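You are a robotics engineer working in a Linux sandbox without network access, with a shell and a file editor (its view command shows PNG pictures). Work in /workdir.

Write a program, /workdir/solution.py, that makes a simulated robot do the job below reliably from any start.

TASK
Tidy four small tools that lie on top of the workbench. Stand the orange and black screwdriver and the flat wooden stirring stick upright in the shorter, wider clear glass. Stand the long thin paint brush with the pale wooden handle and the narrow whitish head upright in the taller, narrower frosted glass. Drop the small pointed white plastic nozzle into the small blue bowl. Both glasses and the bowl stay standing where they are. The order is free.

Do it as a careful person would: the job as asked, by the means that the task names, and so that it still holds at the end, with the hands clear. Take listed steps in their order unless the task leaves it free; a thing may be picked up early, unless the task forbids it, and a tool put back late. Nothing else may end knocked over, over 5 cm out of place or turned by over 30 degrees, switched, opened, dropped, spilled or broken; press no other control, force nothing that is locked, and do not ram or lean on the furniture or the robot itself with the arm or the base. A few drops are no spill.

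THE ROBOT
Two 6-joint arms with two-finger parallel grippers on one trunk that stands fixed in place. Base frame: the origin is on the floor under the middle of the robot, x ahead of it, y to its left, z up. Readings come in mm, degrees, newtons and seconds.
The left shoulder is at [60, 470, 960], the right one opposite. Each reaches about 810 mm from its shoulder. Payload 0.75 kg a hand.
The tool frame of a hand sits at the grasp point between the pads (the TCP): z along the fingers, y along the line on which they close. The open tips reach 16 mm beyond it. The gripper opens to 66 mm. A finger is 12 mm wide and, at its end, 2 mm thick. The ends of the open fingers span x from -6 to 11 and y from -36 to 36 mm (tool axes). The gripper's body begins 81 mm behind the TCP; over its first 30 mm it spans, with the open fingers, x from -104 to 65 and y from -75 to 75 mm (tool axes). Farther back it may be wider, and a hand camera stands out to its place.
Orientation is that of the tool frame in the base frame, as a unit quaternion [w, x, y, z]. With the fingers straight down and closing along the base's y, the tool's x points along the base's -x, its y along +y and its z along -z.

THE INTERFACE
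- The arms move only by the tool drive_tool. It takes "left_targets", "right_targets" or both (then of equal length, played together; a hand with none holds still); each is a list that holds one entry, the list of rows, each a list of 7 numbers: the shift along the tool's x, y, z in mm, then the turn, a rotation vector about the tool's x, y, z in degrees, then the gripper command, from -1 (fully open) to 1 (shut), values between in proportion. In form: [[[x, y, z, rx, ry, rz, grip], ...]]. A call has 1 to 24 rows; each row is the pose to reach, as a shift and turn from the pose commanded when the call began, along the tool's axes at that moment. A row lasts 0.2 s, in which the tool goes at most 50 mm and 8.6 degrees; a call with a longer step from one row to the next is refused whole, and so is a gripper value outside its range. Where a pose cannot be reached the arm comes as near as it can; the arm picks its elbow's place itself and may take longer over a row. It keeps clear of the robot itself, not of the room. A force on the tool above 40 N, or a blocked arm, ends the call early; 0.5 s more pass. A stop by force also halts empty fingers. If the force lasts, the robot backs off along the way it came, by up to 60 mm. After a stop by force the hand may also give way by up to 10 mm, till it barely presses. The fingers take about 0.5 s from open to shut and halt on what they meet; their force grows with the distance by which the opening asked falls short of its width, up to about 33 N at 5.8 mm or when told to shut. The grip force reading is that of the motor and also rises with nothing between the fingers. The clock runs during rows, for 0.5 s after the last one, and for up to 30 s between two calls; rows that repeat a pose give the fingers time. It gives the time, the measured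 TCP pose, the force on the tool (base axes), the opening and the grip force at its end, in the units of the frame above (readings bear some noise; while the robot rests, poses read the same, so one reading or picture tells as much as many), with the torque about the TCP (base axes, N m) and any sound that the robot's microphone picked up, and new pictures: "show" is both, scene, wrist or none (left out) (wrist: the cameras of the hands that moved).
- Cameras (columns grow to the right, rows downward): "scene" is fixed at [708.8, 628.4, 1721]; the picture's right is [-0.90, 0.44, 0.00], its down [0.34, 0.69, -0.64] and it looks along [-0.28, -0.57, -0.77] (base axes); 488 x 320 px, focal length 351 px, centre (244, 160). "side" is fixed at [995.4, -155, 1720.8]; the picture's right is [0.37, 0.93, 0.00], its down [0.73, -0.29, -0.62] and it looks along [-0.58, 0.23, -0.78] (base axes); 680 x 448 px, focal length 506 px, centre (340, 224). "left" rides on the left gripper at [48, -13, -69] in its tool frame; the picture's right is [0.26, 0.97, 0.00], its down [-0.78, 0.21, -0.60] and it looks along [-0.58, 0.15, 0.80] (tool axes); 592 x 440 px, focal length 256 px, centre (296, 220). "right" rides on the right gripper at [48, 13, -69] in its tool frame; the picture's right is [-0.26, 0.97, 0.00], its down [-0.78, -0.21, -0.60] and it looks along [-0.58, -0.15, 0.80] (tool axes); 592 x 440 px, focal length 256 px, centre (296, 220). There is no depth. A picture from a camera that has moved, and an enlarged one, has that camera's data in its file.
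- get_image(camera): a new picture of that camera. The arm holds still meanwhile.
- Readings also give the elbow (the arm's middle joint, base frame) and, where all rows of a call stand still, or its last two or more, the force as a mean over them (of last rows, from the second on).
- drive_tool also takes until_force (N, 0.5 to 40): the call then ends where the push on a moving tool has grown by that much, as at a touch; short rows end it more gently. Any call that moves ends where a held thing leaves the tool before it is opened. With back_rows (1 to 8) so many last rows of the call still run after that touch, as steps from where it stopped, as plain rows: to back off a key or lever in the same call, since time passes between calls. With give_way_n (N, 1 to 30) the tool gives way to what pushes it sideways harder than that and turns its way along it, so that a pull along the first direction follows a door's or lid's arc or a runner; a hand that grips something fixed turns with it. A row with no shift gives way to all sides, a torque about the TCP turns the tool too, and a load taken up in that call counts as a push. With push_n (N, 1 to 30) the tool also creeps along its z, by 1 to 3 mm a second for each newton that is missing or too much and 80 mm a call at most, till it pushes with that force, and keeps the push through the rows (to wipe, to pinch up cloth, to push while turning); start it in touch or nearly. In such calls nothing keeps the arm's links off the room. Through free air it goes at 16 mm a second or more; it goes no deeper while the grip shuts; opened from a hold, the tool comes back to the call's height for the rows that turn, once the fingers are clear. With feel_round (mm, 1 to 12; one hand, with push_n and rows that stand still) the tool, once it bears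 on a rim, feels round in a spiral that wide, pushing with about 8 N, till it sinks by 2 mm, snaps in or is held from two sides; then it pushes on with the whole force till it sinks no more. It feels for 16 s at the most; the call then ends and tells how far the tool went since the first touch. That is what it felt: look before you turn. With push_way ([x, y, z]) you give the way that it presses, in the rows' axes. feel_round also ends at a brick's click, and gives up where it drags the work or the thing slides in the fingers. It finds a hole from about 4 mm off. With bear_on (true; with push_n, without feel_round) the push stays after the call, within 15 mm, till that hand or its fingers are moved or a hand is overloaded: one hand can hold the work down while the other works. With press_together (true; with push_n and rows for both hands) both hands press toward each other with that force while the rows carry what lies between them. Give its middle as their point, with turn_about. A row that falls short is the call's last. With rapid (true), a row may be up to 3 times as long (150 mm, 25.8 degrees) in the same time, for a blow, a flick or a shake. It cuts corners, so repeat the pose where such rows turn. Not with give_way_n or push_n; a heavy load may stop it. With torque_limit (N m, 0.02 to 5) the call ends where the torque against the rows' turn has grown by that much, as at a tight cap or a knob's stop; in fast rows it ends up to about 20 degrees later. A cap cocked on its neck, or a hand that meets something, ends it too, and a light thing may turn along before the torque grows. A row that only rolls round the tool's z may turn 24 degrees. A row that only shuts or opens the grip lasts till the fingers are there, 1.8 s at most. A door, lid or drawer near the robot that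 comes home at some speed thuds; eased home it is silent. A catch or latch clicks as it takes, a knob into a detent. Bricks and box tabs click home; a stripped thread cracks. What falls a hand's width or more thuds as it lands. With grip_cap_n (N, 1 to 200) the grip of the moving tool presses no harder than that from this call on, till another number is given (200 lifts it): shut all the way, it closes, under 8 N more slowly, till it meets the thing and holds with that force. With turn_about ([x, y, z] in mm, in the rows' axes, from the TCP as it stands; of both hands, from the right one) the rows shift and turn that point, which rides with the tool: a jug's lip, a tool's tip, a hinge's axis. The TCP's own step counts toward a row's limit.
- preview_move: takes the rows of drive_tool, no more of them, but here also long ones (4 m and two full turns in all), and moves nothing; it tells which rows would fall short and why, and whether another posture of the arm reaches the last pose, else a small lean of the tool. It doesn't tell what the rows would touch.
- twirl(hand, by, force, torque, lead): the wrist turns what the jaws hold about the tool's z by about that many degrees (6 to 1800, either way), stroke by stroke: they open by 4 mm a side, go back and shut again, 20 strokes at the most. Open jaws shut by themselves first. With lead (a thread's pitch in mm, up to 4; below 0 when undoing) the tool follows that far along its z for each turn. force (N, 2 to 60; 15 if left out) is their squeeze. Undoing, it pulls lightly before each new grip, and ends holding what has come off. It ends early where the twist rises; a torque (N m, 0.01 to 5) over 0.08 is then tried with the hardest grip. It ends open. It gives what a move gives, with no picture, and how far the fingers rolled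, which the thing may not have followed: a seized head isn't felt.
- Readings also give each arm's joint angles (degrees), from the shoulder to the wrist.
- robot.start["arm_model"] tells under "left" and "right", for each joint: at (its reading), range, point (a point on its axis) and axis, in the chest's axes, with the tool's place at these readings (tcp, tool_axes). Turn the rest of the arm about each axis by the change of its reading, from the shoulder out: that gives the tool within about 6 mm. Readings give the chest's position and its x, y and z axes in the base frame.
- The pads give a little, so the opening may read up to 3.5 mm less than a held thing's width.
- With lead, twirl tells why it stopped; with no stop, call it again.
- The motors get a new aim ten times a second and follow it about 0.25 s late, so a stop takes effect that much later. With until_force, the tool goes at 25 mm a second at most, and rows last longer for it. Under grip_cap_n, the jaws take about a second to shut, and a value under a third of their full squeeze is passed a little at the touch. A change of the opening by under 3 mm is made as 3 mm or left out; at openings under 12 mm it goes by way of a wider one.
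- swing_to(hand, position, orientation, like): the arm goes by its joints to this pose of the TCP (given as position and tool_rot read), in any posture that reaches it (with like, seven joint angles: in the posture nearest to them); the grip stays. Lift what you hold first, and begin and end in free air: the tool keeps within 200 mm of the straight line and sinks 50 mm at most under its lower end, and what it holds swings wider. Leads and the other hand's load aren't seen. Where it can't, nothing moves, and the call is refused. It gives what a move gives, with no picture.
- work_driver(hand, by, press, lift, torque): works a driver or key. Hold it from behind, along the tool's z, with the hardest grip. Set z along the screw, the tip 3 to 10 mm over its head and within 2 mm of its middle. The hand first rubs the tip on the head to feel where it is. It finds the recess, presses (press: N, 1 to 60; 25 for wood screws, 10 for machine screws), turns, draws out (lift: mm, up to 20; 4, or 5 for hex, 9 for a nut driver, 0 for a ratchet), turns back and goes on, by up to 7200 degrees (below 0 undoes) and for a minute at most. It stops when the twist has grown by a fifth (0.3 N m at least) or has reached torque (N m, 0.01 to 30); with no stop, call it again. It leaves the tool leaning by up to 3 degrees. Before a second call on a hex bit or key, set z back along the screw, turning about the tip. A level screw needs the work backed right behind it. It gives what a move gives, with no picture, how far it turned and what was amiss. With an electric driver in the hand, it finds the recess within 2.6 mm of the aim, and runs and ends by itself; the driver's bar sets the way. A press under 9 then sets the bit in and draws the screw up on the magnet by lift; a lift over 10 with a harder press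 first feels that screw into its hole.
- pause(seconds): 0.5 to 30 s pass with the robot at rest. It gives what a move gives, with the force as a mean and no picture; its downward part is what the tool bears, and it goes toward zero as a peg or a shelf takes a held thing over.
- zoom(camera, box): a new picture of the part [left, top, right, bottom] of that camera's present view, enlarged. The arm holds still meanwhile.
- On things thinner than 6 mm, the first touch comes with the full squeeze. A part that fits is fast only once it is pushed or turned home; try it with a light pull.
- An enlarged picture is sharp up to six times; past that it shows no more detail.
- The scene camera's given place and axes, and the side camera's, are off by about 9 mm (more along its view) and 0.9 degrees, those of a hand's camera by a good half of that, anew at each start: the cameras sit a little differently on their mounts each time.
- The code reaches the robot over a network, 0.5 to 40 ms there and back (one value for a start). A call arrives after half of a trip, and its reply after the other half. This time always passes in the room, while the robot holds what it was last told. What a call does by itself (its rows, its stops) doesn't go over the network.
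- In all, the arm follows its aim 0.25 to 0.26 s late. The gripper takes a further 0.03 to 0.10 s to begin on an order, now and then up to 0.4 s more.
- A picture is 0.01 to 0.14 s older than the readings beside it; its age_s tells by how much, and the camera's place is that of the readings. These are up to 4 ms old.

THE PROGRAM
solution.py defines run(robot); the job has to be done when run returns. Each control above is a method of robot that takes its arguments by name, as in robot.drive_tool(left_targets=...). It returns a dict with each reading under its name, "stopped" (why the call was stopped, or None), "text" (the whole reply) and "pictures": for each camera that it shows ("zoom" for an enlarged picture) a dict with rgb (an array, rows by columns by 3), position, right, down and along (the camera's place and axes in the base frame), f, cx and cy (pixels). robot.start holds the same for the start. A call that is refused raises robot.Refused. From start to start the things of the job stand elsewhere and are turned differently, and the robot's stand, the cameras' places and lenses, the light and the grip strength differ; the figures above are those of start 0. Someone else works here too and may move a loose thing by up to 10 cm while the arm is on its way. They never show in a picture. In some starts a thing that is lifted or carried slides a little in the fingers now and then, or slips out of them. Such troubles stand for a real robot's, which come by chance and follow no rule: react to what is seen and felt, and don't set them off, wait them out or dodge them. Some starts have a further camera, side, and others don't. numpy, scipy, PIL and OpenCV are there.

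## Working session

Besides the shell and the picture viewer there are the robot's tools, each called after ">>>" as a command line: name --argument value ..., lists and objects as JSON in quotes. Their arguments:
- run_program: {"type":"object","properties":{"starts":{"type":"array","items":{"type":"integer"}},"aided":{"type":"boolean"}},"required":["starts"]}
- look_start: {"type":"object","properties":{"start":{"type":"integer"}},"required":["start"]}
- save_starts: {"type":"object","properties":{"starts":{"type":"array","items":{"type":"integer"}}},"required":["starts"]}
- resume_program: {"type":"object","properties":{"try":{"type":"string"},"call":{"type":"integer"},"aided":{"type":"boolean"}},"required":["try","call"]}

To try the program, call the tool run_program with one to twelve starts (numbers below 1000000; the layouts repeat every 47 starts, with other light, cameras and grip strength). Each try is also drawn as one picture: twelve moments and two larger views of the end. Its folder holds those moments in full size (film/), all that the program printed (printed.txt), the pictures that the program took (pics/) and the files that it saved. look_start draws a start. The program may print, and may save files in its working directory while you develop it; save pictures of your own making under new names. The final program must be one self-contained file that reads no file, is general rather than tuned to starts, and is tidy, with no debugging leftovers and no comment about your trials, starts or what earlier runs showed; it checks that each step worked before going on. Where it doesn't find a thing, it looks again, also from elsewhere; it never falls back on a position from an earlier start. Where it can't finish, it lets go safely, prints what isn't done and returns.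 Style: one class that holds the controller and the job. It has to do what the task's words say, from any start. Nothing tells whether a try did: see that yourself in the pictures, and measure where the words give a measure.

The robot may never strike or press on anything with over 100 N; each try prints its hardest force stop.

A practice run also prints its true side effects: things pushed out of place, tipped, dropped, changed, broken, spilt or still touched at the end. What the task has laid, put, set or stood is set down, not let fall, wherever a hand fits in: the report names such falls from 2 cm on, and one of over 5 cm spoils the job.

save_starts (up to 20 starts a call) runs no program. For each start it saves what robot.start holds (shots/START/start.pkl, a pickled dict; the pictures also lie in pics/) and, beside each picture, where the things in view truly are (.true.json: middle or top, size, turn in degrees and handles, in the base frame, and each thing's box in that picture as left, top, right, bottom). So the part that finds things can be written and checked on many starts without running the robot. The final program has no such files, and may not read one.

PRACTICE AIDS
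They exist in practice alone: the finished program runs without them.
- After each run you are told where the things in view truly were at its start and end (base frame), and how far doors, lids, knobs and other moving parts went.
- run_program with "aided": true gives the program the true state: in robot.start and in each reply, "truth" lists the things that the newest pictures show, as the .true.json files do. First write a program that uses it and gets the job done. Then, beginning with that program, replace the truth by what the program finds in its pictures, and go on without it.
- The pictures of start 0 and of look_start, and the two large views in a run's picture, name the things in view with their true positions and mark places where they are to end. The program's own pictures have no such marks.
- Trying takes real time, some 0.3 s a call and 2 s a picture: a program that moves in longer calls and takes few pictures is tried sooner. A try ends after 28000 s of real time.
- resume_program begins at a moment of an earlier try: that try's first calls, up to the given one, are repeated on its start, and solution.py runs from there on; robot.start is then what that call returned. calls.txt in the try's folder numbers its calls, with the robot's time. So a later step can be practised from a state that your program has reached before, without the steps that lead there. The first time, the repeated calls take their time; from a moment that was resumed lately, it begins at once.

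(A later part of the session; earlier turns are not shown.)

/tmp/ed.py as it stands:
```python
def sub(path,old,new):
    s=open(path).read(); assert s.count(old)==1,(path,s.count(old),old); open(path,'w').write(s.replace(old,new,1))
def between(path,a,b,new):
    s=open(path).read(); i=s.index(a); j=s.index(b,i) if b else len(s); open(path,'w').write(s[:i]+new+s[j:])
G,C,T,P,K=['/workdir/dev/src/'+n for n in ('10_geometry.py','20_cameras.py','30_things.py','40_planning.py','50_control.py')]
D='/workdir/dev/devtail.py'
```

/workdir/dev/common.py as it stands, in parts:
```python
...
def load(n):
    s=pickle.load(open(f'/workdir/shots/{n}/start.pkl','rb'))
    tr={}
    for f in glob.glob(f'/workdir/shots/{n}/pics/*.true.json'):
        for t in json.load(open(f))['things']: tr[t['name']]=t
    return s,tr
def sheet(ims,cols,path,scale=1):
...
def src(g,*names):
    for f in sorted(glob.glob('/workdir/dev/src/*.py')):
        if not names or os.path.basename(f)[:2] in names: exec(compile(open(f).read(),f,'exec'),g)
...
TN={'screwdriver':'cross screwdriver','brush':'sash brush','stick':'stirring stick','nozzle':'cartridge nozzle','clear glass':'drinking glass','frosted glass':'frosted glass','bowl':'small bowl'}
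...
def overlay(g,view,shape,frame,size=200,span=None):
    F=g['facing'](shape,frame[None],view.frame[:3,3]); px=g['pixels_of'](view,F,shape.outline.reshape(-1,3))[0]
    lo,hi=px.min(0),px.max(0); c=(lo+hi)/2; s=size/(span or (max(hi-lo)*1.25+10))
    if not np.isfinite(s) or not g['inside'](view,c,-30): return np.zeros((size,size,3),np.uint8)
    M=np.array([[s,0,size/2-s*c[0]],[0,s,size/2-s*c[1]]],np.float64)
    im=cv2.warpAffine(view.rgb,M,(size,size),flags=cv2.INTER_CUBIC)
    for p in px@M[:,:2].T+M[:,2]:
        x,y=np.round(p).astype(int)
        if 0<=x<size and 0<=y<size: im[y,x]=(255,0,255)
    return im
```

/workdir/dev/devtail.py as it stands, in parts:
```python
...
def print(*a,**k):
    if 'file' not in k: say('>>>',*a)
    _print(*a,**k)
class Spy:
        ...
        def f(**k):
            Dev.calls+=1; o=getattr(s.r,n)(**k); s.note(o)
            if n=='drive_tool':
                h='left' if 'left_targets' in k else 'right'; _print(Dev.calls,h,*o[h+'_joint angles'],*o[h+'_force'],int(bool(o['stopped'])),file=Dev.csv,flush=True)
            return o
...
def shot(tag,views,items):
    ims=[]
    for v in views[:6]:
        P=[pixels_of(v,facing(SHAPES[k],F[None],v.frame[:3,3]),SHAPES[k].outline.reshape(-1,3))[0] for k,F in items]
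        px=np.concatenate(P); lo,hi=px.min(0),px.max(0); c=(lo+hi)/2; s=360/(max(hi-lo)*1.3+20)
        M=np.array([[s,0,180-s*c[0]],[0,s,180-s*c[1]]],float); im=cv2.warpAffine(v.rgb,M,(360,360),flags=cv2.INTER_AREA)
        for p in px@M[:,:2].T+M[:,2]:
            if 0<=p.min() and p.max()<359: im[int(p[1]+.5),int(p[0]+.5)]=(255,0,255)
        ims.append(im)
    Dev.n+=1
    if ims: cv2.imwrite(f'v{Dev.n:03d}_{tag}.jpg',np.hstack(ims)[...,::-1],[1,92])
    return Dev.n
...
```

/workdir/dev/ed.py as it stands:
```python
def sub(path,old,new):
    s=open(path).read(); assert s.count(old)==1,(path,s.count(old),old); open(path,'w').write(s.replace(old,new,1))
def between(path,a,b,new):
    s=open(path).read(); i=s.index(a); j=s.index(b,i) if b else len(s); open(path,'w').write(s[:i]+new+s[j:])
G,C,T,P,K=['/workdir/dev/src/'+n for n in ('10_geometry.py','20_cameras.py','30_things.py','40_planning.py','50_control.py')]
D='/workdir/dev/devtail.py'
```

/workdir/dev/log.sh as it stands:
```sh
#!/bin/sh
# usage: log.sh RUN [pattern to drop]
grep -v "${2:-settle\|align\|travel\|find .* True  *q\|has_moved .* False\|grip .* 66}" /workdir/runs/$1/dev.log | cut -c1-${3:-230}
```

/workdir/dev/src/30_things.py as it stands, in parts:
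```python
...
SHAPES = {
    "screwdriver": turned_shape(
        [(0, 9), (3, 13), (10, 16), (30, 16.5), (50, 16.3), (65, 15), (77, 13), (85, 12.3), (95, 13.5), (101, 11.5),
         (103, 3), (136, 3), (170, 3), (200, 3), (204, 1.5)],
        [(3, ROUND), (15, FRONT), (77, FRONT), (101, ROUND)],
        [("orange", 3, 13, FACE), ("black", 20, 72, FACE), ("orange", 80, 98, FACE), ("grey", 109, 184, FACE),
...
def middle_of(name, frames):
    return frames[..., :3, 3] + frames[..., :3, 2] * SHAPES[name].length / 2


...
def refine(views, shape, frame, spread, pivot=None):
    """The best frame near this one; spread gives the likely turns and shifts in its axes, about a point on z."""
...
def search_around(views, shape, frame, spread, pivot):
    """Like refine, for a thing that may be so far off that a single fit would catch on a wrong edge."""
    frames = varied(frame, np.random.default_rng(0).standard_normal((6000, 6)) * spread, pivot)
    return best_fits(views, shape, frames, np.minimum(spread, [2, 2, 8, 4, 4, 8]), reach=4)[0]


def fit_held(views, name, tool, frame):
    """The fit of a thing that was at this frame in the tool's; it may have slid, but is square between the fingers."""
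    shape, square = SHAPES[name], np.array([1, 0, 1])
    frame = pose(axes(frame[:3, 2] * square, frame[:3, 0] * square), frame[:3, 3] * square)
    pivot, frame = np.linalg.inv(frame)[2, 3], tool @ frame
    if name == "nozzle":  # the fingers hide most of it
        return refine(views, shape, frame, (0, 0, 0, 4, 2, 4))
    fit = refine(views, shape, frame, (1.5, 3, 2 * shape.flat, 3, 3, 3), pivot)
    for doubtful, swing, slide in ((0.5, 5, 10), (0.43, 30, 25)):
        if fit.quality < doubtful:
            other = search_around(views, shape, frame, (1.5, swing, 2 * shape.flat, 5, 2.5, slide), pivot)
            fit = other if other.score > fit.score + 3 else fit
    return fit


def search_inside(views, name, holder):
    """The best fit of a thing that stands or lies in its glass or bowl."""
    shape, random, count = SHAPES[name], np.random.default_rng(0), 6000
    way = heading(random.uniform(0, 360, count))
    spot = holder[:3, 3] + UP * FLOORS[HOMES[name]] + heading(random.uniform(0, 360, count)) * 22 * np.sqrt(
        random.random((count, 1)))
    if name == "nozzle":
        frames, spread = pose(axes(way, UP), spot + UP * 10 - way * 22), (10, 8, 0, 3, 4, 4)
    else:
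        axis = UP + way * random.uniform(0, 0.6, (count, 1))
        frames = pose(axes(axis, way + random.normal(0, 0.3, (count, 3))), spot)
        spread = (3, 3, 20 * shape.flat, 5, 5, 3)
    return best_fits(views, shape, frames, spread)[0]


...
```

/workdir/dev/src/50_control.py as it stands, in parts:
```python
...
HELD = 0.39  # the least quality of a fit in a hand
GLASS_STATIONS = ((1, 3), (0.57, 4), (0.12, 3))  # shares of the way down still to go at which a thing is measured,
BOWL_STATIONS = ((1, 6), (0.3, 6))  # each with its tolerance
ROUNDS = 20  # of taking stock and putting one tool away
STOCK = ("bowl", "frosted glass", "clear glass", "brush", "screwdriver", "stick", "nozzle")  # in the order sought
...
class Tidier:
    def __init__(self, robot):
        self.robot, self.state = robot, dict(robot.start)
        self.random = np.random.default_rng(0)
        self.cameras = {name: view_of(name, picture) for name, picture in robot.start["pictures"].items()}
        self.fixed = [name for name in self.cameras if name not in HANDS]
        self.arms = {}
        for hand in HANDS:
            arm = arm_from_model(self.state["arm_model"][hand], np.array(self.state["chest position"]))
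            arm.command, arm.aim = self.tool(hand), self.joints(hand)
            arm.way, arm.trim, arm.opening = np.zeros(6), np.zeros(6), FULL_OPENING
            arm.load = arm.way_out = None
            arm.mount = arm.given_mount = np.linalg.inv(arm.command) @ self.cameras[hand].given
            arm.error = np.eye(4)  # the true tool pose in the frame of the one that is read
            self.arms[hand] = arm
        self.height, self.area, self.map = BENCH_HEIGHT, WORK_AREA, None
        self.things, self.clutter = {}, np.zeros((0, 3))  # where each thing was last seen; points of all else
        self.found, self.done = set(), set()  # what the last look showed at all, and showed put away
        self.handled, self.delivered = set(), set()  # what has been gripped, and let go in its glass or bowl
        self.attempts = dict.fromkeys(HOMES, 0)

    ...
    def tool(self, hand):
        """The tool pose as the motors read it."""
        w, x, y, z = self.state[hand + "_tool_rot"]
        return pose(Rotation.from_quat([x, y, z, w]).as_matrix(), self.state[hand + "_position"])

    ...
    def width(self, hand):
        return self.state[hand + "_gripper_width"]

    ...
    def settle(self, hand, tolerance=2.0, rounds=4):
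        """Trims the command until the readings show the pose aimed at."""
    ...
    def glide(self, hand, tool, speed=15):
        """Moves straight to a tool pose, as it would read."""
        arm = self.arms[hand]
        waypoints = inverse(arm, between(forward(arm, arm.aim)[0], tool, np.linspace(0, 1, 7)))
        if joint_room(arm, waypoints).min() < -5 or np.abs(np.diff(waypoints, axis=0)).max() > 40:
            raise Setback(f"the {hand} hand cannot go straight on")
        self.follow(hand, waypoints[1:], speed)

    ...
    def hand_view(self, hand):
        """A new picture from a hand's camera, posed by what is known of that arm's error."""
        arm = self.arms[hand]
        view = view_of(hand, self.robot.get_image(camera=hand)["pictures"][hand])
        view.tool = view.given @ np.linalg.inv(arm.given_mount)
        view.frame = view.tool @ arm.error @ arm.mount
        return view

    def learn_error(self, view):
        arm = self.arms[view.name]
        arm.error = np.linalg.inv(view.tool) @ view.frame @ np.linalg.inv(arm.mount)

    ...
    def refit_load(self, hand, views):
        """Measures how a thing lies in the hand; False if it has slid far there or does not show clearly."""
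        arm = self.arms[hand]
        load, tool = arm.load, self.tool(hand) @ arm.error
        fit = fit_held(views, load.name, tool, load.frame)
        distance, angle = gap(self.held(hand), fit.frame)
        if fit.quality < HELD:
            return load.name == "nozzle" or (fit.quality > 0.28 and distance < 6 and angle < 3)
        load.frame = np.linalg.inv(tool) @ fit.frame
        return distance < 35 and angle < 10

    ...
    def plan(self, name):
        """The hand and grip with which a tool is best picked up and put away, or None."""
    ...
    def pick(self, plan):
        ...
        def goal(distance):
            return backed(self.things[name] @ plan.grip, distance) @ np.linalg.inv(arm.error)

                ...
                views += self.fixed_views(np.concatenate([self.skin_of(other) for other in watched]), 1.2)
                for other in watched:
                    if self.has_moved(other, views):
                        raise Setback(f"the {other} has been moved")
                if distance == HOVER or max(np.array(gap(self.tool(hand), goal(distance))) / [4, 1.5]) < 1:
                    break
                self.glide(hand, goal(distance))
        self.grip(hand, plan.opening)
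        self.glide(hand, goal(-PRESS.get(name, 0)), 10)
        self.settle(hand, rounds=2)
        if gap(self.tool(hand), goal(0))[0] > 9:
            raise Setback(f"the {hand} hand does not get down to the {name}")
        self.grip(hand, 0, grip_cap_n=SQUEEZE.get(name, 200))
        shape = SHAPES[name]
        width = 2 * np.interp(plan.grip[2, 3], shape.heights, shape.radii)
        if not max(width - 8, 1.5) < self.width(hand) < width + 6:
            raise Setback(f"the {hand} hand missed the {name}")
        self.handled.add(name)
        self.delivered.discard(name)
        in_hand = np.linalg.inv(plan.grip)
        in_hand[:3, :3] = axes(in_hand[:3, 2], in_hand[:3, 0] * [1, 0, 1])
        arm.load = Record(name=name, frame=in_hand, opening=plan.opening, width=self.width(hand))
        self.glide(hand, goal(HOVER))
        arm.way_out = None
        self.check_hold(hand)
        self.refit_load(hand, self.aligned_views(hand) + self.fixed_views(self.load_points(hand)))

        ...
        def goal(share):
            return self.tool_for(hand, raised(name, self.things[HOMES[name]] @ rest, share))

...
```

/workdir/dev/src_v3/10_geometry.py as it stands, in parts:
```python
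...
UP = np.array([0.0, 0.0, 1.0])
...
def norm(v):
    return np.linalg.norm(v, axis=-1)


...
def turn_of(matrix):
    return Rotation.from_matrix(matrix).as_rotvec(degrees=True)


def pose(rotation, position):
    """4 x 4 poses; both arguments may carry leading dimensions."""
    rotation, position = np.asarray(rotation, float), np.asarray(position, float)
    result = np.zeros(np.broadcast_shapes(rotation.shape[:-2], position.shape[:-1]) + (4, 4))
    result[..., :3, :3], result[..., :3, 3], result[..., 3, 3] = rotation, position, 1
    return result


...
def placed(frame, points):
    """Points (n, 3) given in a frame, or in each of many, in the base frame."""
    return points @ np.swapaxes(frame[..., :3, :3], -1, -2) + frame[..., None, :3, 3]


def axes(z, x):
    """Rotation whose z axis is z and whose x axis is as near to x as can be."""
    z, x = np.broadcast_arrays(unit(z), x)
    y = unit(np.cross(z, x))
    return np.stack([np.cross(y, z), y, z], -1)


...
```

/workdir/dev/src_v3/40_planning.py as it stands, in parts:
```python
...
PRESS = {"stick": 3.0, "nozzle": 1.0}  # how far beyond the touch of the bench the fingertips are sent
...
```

```bash
cd /workdir && dev/log.sh 016_start27 "settle\|travel\|find .* True  *q\|has_moved .* False\|grip .* 66\|align .* True" 200 | sed -n 9,48p
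```

```text
[62 t80 c34]   load True 6 iice q 0.39 d [0. 0. 0.] [ 0.  0. -0.] foot [  8.  18. 122.] err [-1.  1. -3.] w14.3
[68 t83 c35]   load True 7 iice q 0.39 d [ 0. -0.  0.] [-0. -0. -0.] foot [ 9. 17. 71.] err [-1.  1. -2.] w13.1
[72 t88 c35]   grip right 40 -> 40.1 0.2 tcp [ 507.7 -120.8  936. ]
[90 t106 c38] find nozzle True done 8 q0.12/s4.9 q0.63/s4.7 q0.51/s4.8 q0.38/s4.7 q0.57/s4.5 err [-4.  1.  8.] tilt 94 true [502.0, -126.0, 888.0] tilt 167 z [874.0, 901.0]
[92 t114 c40] plan screwdriver ('left', np.float64(0.7), 'at', array([  8.4,   0. , 124.1]), 'z', [-0.94, -0.0, -0.34], 'x', [-0.3, 0.0, 0.9], False)
[92 t114 c40] PICK screwdriver
[105 t126 c42]   grip left 28 -> 28.0 0.2 tcp [378.8 166.5 929.6]
[107 t130 c42]   grip left 0 -> 5.2 32.1 tcp [393.2 167.3 899. ]
[111 t132 c42]   load True 13 eic q 0.69 d [ 3.  1. -2.] [ 0. -0.  0.] foot [ 13. 114.  97.] err [-2.  0. -2.] w5.2
[111 t132 c42] PUT
[120 t148 c44]   align left False err [-0.4 -5.9  6.1] [ 1.7 -7.3 -4. ]
[125 t148 c47]   load False 14 ici q 0.10 0.27 d [0. 0. 0.] [-0.  0.  0.] foot [  7.  -1. 138.] err [  9.  29. -14.] w5.0
[137 t162 c49]   align left False err [-0.4 -5.9  6.1] [ 1.7 -7.3 -4. ]
[142 t162 c51]   load False 15 ici q 0.07 0.22 d [ 0. -0.  0.] [-0.  0.  0.] foot [  7.   1. 134.] err [  9.  30. -13.] w5.0
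[151 t172 c54]   align left False err [-0.4 -5.9  6.1] [ 1.7 -7.3 -4. ]
[156 t172 c57]   load False 16 ici q 0.13 0.27 d [0. 0. 0.] [ 0.  0. -0.] foot [ 10.   1. 138.] err [  8.  29. -14.] w5.0
[166 t184 c59]   align left False err [-0.4 -5.9  6.1] [ 1.7 -7.3 -4. ]
[171 t184 c62]   load False 17 ici q 0.09 0.24 d [ 0. -0.  0.] [-0. -0.  0.] foot [ 11.   2. 135.] err [  9.  30. -15.] w5.0
[182 t198 c65]   align left False err [-0.4 -5.9  6.1] [ 1.7 -7.3 -4. ]
[187 t198 c68]   load False 18 ici q 0.09 0.27 d [ 0.  0. -0.] [ 0. -0. -0.] foot [  8.   0. 137.] err [  8.  30. -15.] w5.0
[196 t210 c70]   align left False err [-0.4 -5.9  6.1] [ 1.7 -7.3 -4. ]
[201 t210 c73]   load False 19 ici q 0.15 0.26 d [0. 0. 0.] [-0.  0. -0.] foot [  9.  -2. 136.] err [  9.  30. -13.] w5.0
[201 t210 c73] >>> the left hand finds no way to put the screwdriver away
[206 t229 c74]   grip left 28 -> 27.4 0.1 tcp [289.6  73.7 904.6]
[224 t247 c78] find nozzle True done 20 q0.71/s4.1 err [-3.  1.  7.] tilt 94 true [502.0, -126.0, 888.0] tilt 167 z [874.0, 901.0]
[226 t256 c81] plan screwdriver ('left', np.float64(0.8), 'at', array([  8.1,   0. , 123.9]), 'z', [-0.94, -0.0, -0.34], 'x', [-0.3, 0.0, 0.9], False)
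[226 t256 c81] PICK screwdriver
[239 t268 c82]   grip left 28 -> 28.0 0.1 tcp [278.   78.2 932.8]
[245 t274 c83]   load True 25 eic q 0.71 d [ 1. -0. -1.] [ 0. -1. -0.] foot [-143.  -80.   94.] err [-1. -0. -2.] w5.0
[245 t274 c83] PUT
[260 t289 c85]   load True 26 eici q 0.68 d [ 0. -0.  1.] [-0. -0.  0.] foot [  8. -18. 156.] err [ 1. -0.  1.] w5.0
[267 t292 c86]   load True 27 eici q 0.66 d [ 1. -0. -1.] [-0. -1. -0.] foot [ 12.   5. 133.] err [ 1. -1.  0.] w5.0
[275 t296 c87]   load True 28 eici q 0.69 d [-0. -0.  0.] [-0.  1. -0.] foot [ 7. -1. 83.] err [ 1. -1.  1.] w5.0
[281 t299 c89]   load True 29 eici q 0.67 d [ 0.  0. -0.] [ 0. -0.  0.] foot [ 3. -1. 30.] err [ 1. -0.  2.] w5.0
[287 t301 c90]   load True 30 eici q 0.66 d [-1.  1.  0.] [0. 0. 0.] foot [ 6.  0. 32.] err [ 1. -1.  1.] w5.0
[290 t306 c90]   grip left 28 -> 28.0 0.1 tcp [ 474.5   71.4 1021.7]
[309 t327 c92] find screwdriver True done 31 q0.66/s2.9 err [ 1. -1.  3.] tilt 0 true [473.0, 70.0, 993.0] tilt 93 z [891.0, 1096.0]
[309 t327 c92] find nozzle True done 32 q0.61/s4.9 err [-3.  1.  7.] tilt 93 true [502.0, -126.0, 888.0] tilt 167 z [874.0, 901.0]
[311 t335 c93] plan stick ('right', np.float64(2.2), 'at', array([ 14.7,   0. , 225.4]), 'z', [-0.94, -0.0, -0.34], 'x', [-0.3, 0.0, 0.9], False)
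[311 t335 c93] PICK stick
```

```bash
cd /workdir && grep -n "align left\|travel left" runs/016_start27/dev.log | sed -n 8,24p | cut -c1-170; cat > dev/t_dbg3.py <<'E'
import sys
from common import *
src(globals())
d=pickle.load(open(sys.argv[1],'rb')); V=d['views']; F=d['frame']; name=d['name']
t=d['truth'][TN[name]]; print(t); c=np.array(t['centre']); print('true-believed in thing axes',F[:3,:3].T@(c-middle_of(name,F))); print(F.round(2).tolist())
fit=search_around(V,SHAPES[name],F,(8,8,0,20,20,10),d['pivot']); print(fit.quality, middle_of(name,fit.frame)-c)
D=np.linalg.inv(F)@fit.frame; print(turn_of(D[:3,:3]),D[:3,3],placed(D,UP[None]*d['pivot'])-UP*d['pivot'])
sheet([overlay(globals(),v,SHAPES[name],G,400) for G in (F,fit.frame) for v in V],len(V),'a.png')
E
cd dev; python t_dbg3.py ../runs/016_start27/k014_load.pkl
```

```text
42:[55 t77 c33]   align left True err [-5.4  0.7  4.7] [-2.8 -1.2  1.1]
47:[61 t80 c34]   align left True err [-5.4  0.7  4.7] [-2.9 -1.3  1. ]
52:[67 t83 c35]   align left True err [-5.4  0.7  4.7] [-2.8 -1.2  1.1]
59:[76 t98 c35]   travel left [ 250.  470. 1200.] q [ -0.1 -25.2  86.7   0.  118.5  -0.1] free 65
60:[87 t102 c35]   travel left [ 422.6  401.7 1122.9] q [  7.2  -2.   80.8   6.3  93.9 -60.1] free 65
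61:[88 t102 c36]   align left True err [-3.6  4.2  3.3] [ 3.9 -0.9  0.7]
71:[91 t111 c38]   travel left [ 250.  470. 1200.] q [ -0.1 -25.2  86.7   0.  118.5  -0.1] free 65
75:[93 t119 c40]   travel left [361.1 162.6 985.3] q [ 55.7   5.  102.5 -26.2  59.   77.6] free 65
77:[96 t121 c40]   align left True err [ 0.4 -5.5  6.6] [  1.6 -10.6  -5.9]
83:[102 t125 c41]   align left True err [-0.4 -5.4  6.8] [ 2.6 -8.  -4.6]
88:[109 t132 c42]   align left True err [-0.4 -5.9  6.1] [ 1.7 -7.3 -4. ]
94:[118 t147 c43]   travel left [ 479.8   61.8 1142.5] q [ 60.4  20.5  74.1 -74.7  57.9 -88.7] free 40
96:[120 t148 c44]   align left False err [-0.4 -5.9  6.1] [ 1.7 -7.3 -4. ]
103:[132 t158 c47]   travel left [ 477.    61.5 1142.3] q [ 60.6  19.9  75.6 -76.   57.3 -87.3] free 40
105:[137 t162 c49]   align left False err [-0.4 -5.9  6.1] [ 1.7 -7.3 -4. ]
112:[149 t171 c52]   travel left [ 482.8   61.9 1142.1] q [ 60.   20.8  73.6 -74.   57.5 -89.2] free 38
114:[151 t172 c54]   align left False err [-0.4 -5.9  6.1] [ 1.7 -7.3 -4. ]
{'name': 'cross screwdriver', 'centre': [473.0, 38.0, 1136.0], 'size': [204.0, 34.0, 31.0], 'yaw': 172.0, 'tilt': 101, 'foot_top_z': [1033.0, 1240.0], 'handles': [[485.0, 36.0, 1081.0]]}
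true-believed in thing axes [ 7.2 29.8 14.1]
[[-1.0, -0.06, 0.04, 477.81], [0.06, -1.0, 0.0, 66.98], [0.04, 0.01, 1.0, 1019.61], [0.0, 0.0, 0.0, 1.0]]
0.6840035699995258 [ 1.6 -0.   1.8]
[ 0.2  9.8 -0.2] [-11.8  30.2  17.4] [[ 9.7 29.7 15.5]]
```

View /workdir/dev/a.png

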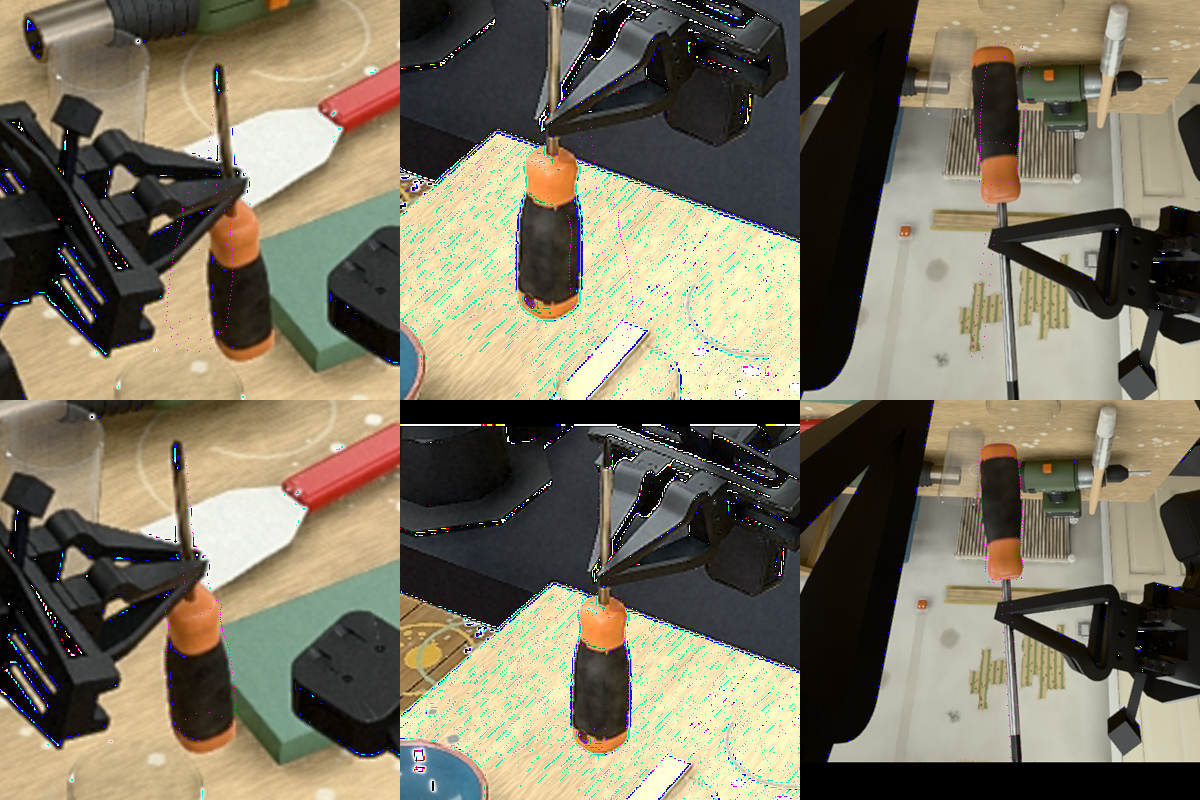

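```bash
cd /workdir/dev && python - <<'E'
from ed import *
between(T,'def fit_held(','def search_inside','''def squared(frame):
    """The nearest frame, in the tool's, that lies midway between the fingers and along their faces."""
    return pose(axes(frame[:3, 2] * [1, 0, 1], frame[:3, 0] * [1, 0, 1]), frame[:3, 3] * [1, 0, 1])


def fit_held(views, name, tool, frame, play):
    """The fit of a thing that was at this frame in the tool's and may have slid; the tool may be off by play."""
    shape, pivot, frame = SHAPES[name], np.linalg.inv(frame)[2, 3], tool @ frame
    if name == "nozzle":  # the fingers hide most of it
        return refine(views, shape, frame, (0, 0, 0, 4, 2, 4))
    fit = refine(views, shape, frame, (1.5, 3, 2 * shape.flat, 3, 3, 3), pivot)
    for doubtful, swing, slide in ((0.5, 5, 10), (0.43, 30, 25)):
        if fit.quality < doubtful:
            spread = (1.5 + play / 6, swing, (2 + play / 6) * shape.flat, 5 + play / 2, 2.5 + play, slide)
            other = search_around(views, shape, frame, spread, pivot)
            fit = other if other.score > fit.score + 3 else fit
    return fit


''')
sub(K,'''        fit = fit_held(views, load.name, tool, load.frame)
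''','''        fit = fit_held(views, load.name, tool, load.frame, 0 if any(view.name == hand for view in views) else 15)
''')
sub(K,'''        load.frame = np.linalg.inv(tool) @ fit.frame
''','''        load.frame = squared(np.linalg.inv(tool) @ fit.frame)
        arm.error = np.linalg.inv(self.tool(hand)) @ fit.frame @ np.linalg.inv(load.frame)
''')
sub(K,'''        in_hand = np.linalg.inv(plan.grip)
        in_hand[:3, :3] = axes(in_hand[:3, 2], in_hand[:3, 0] * [1, 0, 1])
        arm.load = Record(name=name, frame=in_hand, opening=plan.opening, width=self.width(hand))
''','''        in_hand = squared(np.linalg.inv(plan.grip))
        arm.load = Record(name=name, frame=in_hand, opening=plan.opening, width=self.width(hand))
''')
sub(K,'''        self.glide(hand, goal(-PRESS.get(name, 0)), 10)
        self.settle(hand, rounds=2)
''','''        press = PRESS.get(name, 0)
        self.glide(hand, goal(-press), 10)
        self.settle(hand, tolerance=max(2, press + 1.5), rounds=2)
''')
between(K,'GLASS_STATIONS =','ROUNDS =','''# Shares of the way down still to go at which a held thing is measured, each with its tolerance.
GLASS_STATIONS, BOWL_STATIONS = ((1, 6), (0.79, 2.5), (0.5, 4), (0.12, 3)), ((1, 6), (0.3, 6))
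''')
E
cat t_hold.py
```

```text
import sys,time
from common import *
src(globals())
def old(V,sh,F,pv):
    fit=refine(V,sh,F,(2,3,2*sh.flat,4,4,6),pv)
    for sp in ((3,5,3*sh.flat,9,9,12),(3,30,3*sh.flat,7,7,25)):
        if fit.quality<.52-.003*sp[1]: fit=max(fit,search_around(V,sh,F,sp,pv),key=merit)
    return fit
def new(V,sh,F,pv):
    fit=refine(V,sh,F,(1.5,3,2*sh.flat,3,3,6),pv)
    for sp in ((1.5,5,2*sh.flat,5,2.5,12),(1.5,30,2*sh.flat,5,2.5,25)):
        if fit.quality<.52-.003*sp[1]: fit=max(fit,search_around(V,sh,F,sp,pv),key=lambda f:f.score)
    return fit
for d in sorted(glob.glob('/workdir/runs/01[234]_start*'))[int(sys.argv[1])::2]:
    rows=[]; last=None; n=0
    for f in sorted(glob.glob(d+'/k*_load.pkl')):
        K=pickle.load(open(f,'rb')); name=K['name']; sh=SHAPES[name]; n=n+1 if name==last else 0; last=name
        if name=='nozzle' or n not in (1,4): continue
        V=[v for v in K['views'] if v.name!='side']; t=np.array(K['truth'][TN[name]]['centre'])
        one=[v for v in V if v.name=='scene' or (v is V[0] and v.name in HANDS)]
        r=[fn(W,sh,K['frame'],K['pivot']) for W,fn in ((K['views'],new),(V,old),(V,new),(one,new))]
        rows.append((f[-13:-9],name,[(x.quality,middle_of(name,x.frame)-t,norm(x.frame[:3,3]-r[0].frame[:3,3])) for x in r]))
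    off=np.median([r[2][0][1] for r in rows],0)
    print(d[-11:],off,'all/old/new/one max mid err',[round(max(norm(r[2][i][1]-off) for r in rows)) for i in range(4)],'foot vs all',[round(max(r[2][i][2] for r in rows)) for i in range(1,4)],'minq',['%.2f'%min(r[2][i][0] for r in rows) for i in range(4)],flush=True)
```

```bash
cd /workdir/dev && python - <<'E'
from ed import *
sub(K,'''            arm.error = np.eye(4)  # the true tool pose in the frame of the one that is read
''','''            arm.error = arm.camera_error = np.eye(4)  # the true tool pose in the frame of the one that is read
''')
sub(K,'view.frame = view.tool @ arm.error @ arm.mount','view.frame = view.tool @ arm.camera_error @ arm.mount')
sub(K,'        arm.error = np.linalg.inv(view.tool) @ view.frame','        arm.error = arm.camera_error = np.linalg.inv(view.tool) @ view.frame')
sub(D,"im=cv2.warpAffine(v.rgb,M,(360,360),flags=cv2.INTER_AREA)","im=cv2.warpAffine(v.rgb.clip(0,255).astype(np.uint8),M,(360,360),flags=cv2.INTER_AREA)")
sub('common.py',"im=cv2.warpAffine(view.rgb,M","im=cv2.warpAffine(view.rgb.clip(0,255).astype(np.uint8),M")
E
cat > t_hold2.py <<'E'
import sys
from common import *
src(globals())
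# all saved holds without an own view: narrow against wide
for d in sorted(glob.glob('/workdir/runs/01[3456]_start*'))[int(sys.argv[1])::2]:
    log=[l for l in open(d+'/dev.log')]; s=''
    for i,l in enumerate(log):
        if '  load ' in l and 'False err' in ''.join(log[i-3:i]):
            n=int(l.split()[5]); K=pickle.load(open(f'{d}/k{n:03d}_load.pkl','rb')); name=K['name']
            if name=='nozzle': continue
            V=[v for v in K['views'] if v.name!='side']; t=np.array(K['truth'][TN[name]]['centre'])
            tool=K['frame']@pose(np.eye(3),UP*K['pivot']); fr=np.linalg.inv(tool)@K['frame']
            r=[fit_held(V,name,tool,fr,p) for p in (0,15)]
            s+=' %s%d:'%(name[:2],len(V))+'>'.join('%.0f/%.0f'%(100*f.quality,norm(middle_of(name,f.frame)-t)) for f in r)
    if s: print(d[-11:],s,flush=True)
E
export OMP_NUM_THREADS=1; (python t_hold2.py 0 > /tmp/s0.txt &); python t_hold2.py 1 > /tmp/s1.txt; sleep 10; cat /tmp/s0.txt /tmp/s1.txt
```

```text
/013_start2  sc2:35/17>48/8 sc2:45/7>45/7 sc2:50/8>50/8 sc2:54/7>54/7
014_start13  sc2:63/6>63/6 sc2:61/7>61/7
014_start17  sc2:64/7>64/7 sc2:66/6>66/6 sc2:57/6>57/6
014_start51  sc2:60/3>60/3
015_start23  sc2:67/10>67/10 sc2:65/10>65/10 st2:64/10>64/10
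015_start63  sc1:68/8>68/8
/013_start7  sc2:67/2>67/2 sc2:66/3>66/3 sc2:66/3>66/3 sc2:64/3>64/3
014_start14  st1:48/6>48/6
014_start16  sc1:58/5>58/5
015_start22  sc2:59/4>60/3
015_start25  sc2:57/8>57/8 sc2:68/5>68/5 sc2:65/5>65/5 sc2:61/5>61/5 sc2:46/4>46/4
015_start68  sc2:54/6>54/6 sc2:61/6>61/6 sc2:62/6>62/6 sc2:59/7>59/7
016_start30  sc2:50/6>66/8 sc2:56/4>56/4 sc2:65/7>65/7 sc2:59/6>59/6
```

```bash
cd /workdir/dev; cat build.sh; wc -l src/*.py; ls /workdir/runs | tail -20
```

```text
#!/bin/sh
# usage: build.sh [final|noside]
cd /workdir/dev
cat src/*.py > ../solution.py
if [ "$1" != final ]; then cat devtail.py >> ../solution.py; fi
if [ "$1" = noside ]; then sed -i 's/NOSIDE=False/NOSIDE=True/' ../solution.py; fi
python -c "import ast;ast.parse(open('../solution.py').read())"; wc -l ../solution.py
  168 src/10_geometry.py
  239 src/20_cameras.py
  379 src/30_things.py
  173 src/40_planning.py
  688 src/50_control.py
 1647 total
015_start19
015_start20
015_start22
015_start23
015_start25
015_start61
015_start62
015_start63
015_start68
016_start24
016_start26
016_start27
016_start28
016_start29
016_start30
016_start31
016_start32
016_start33
016_start34
016_start35
```

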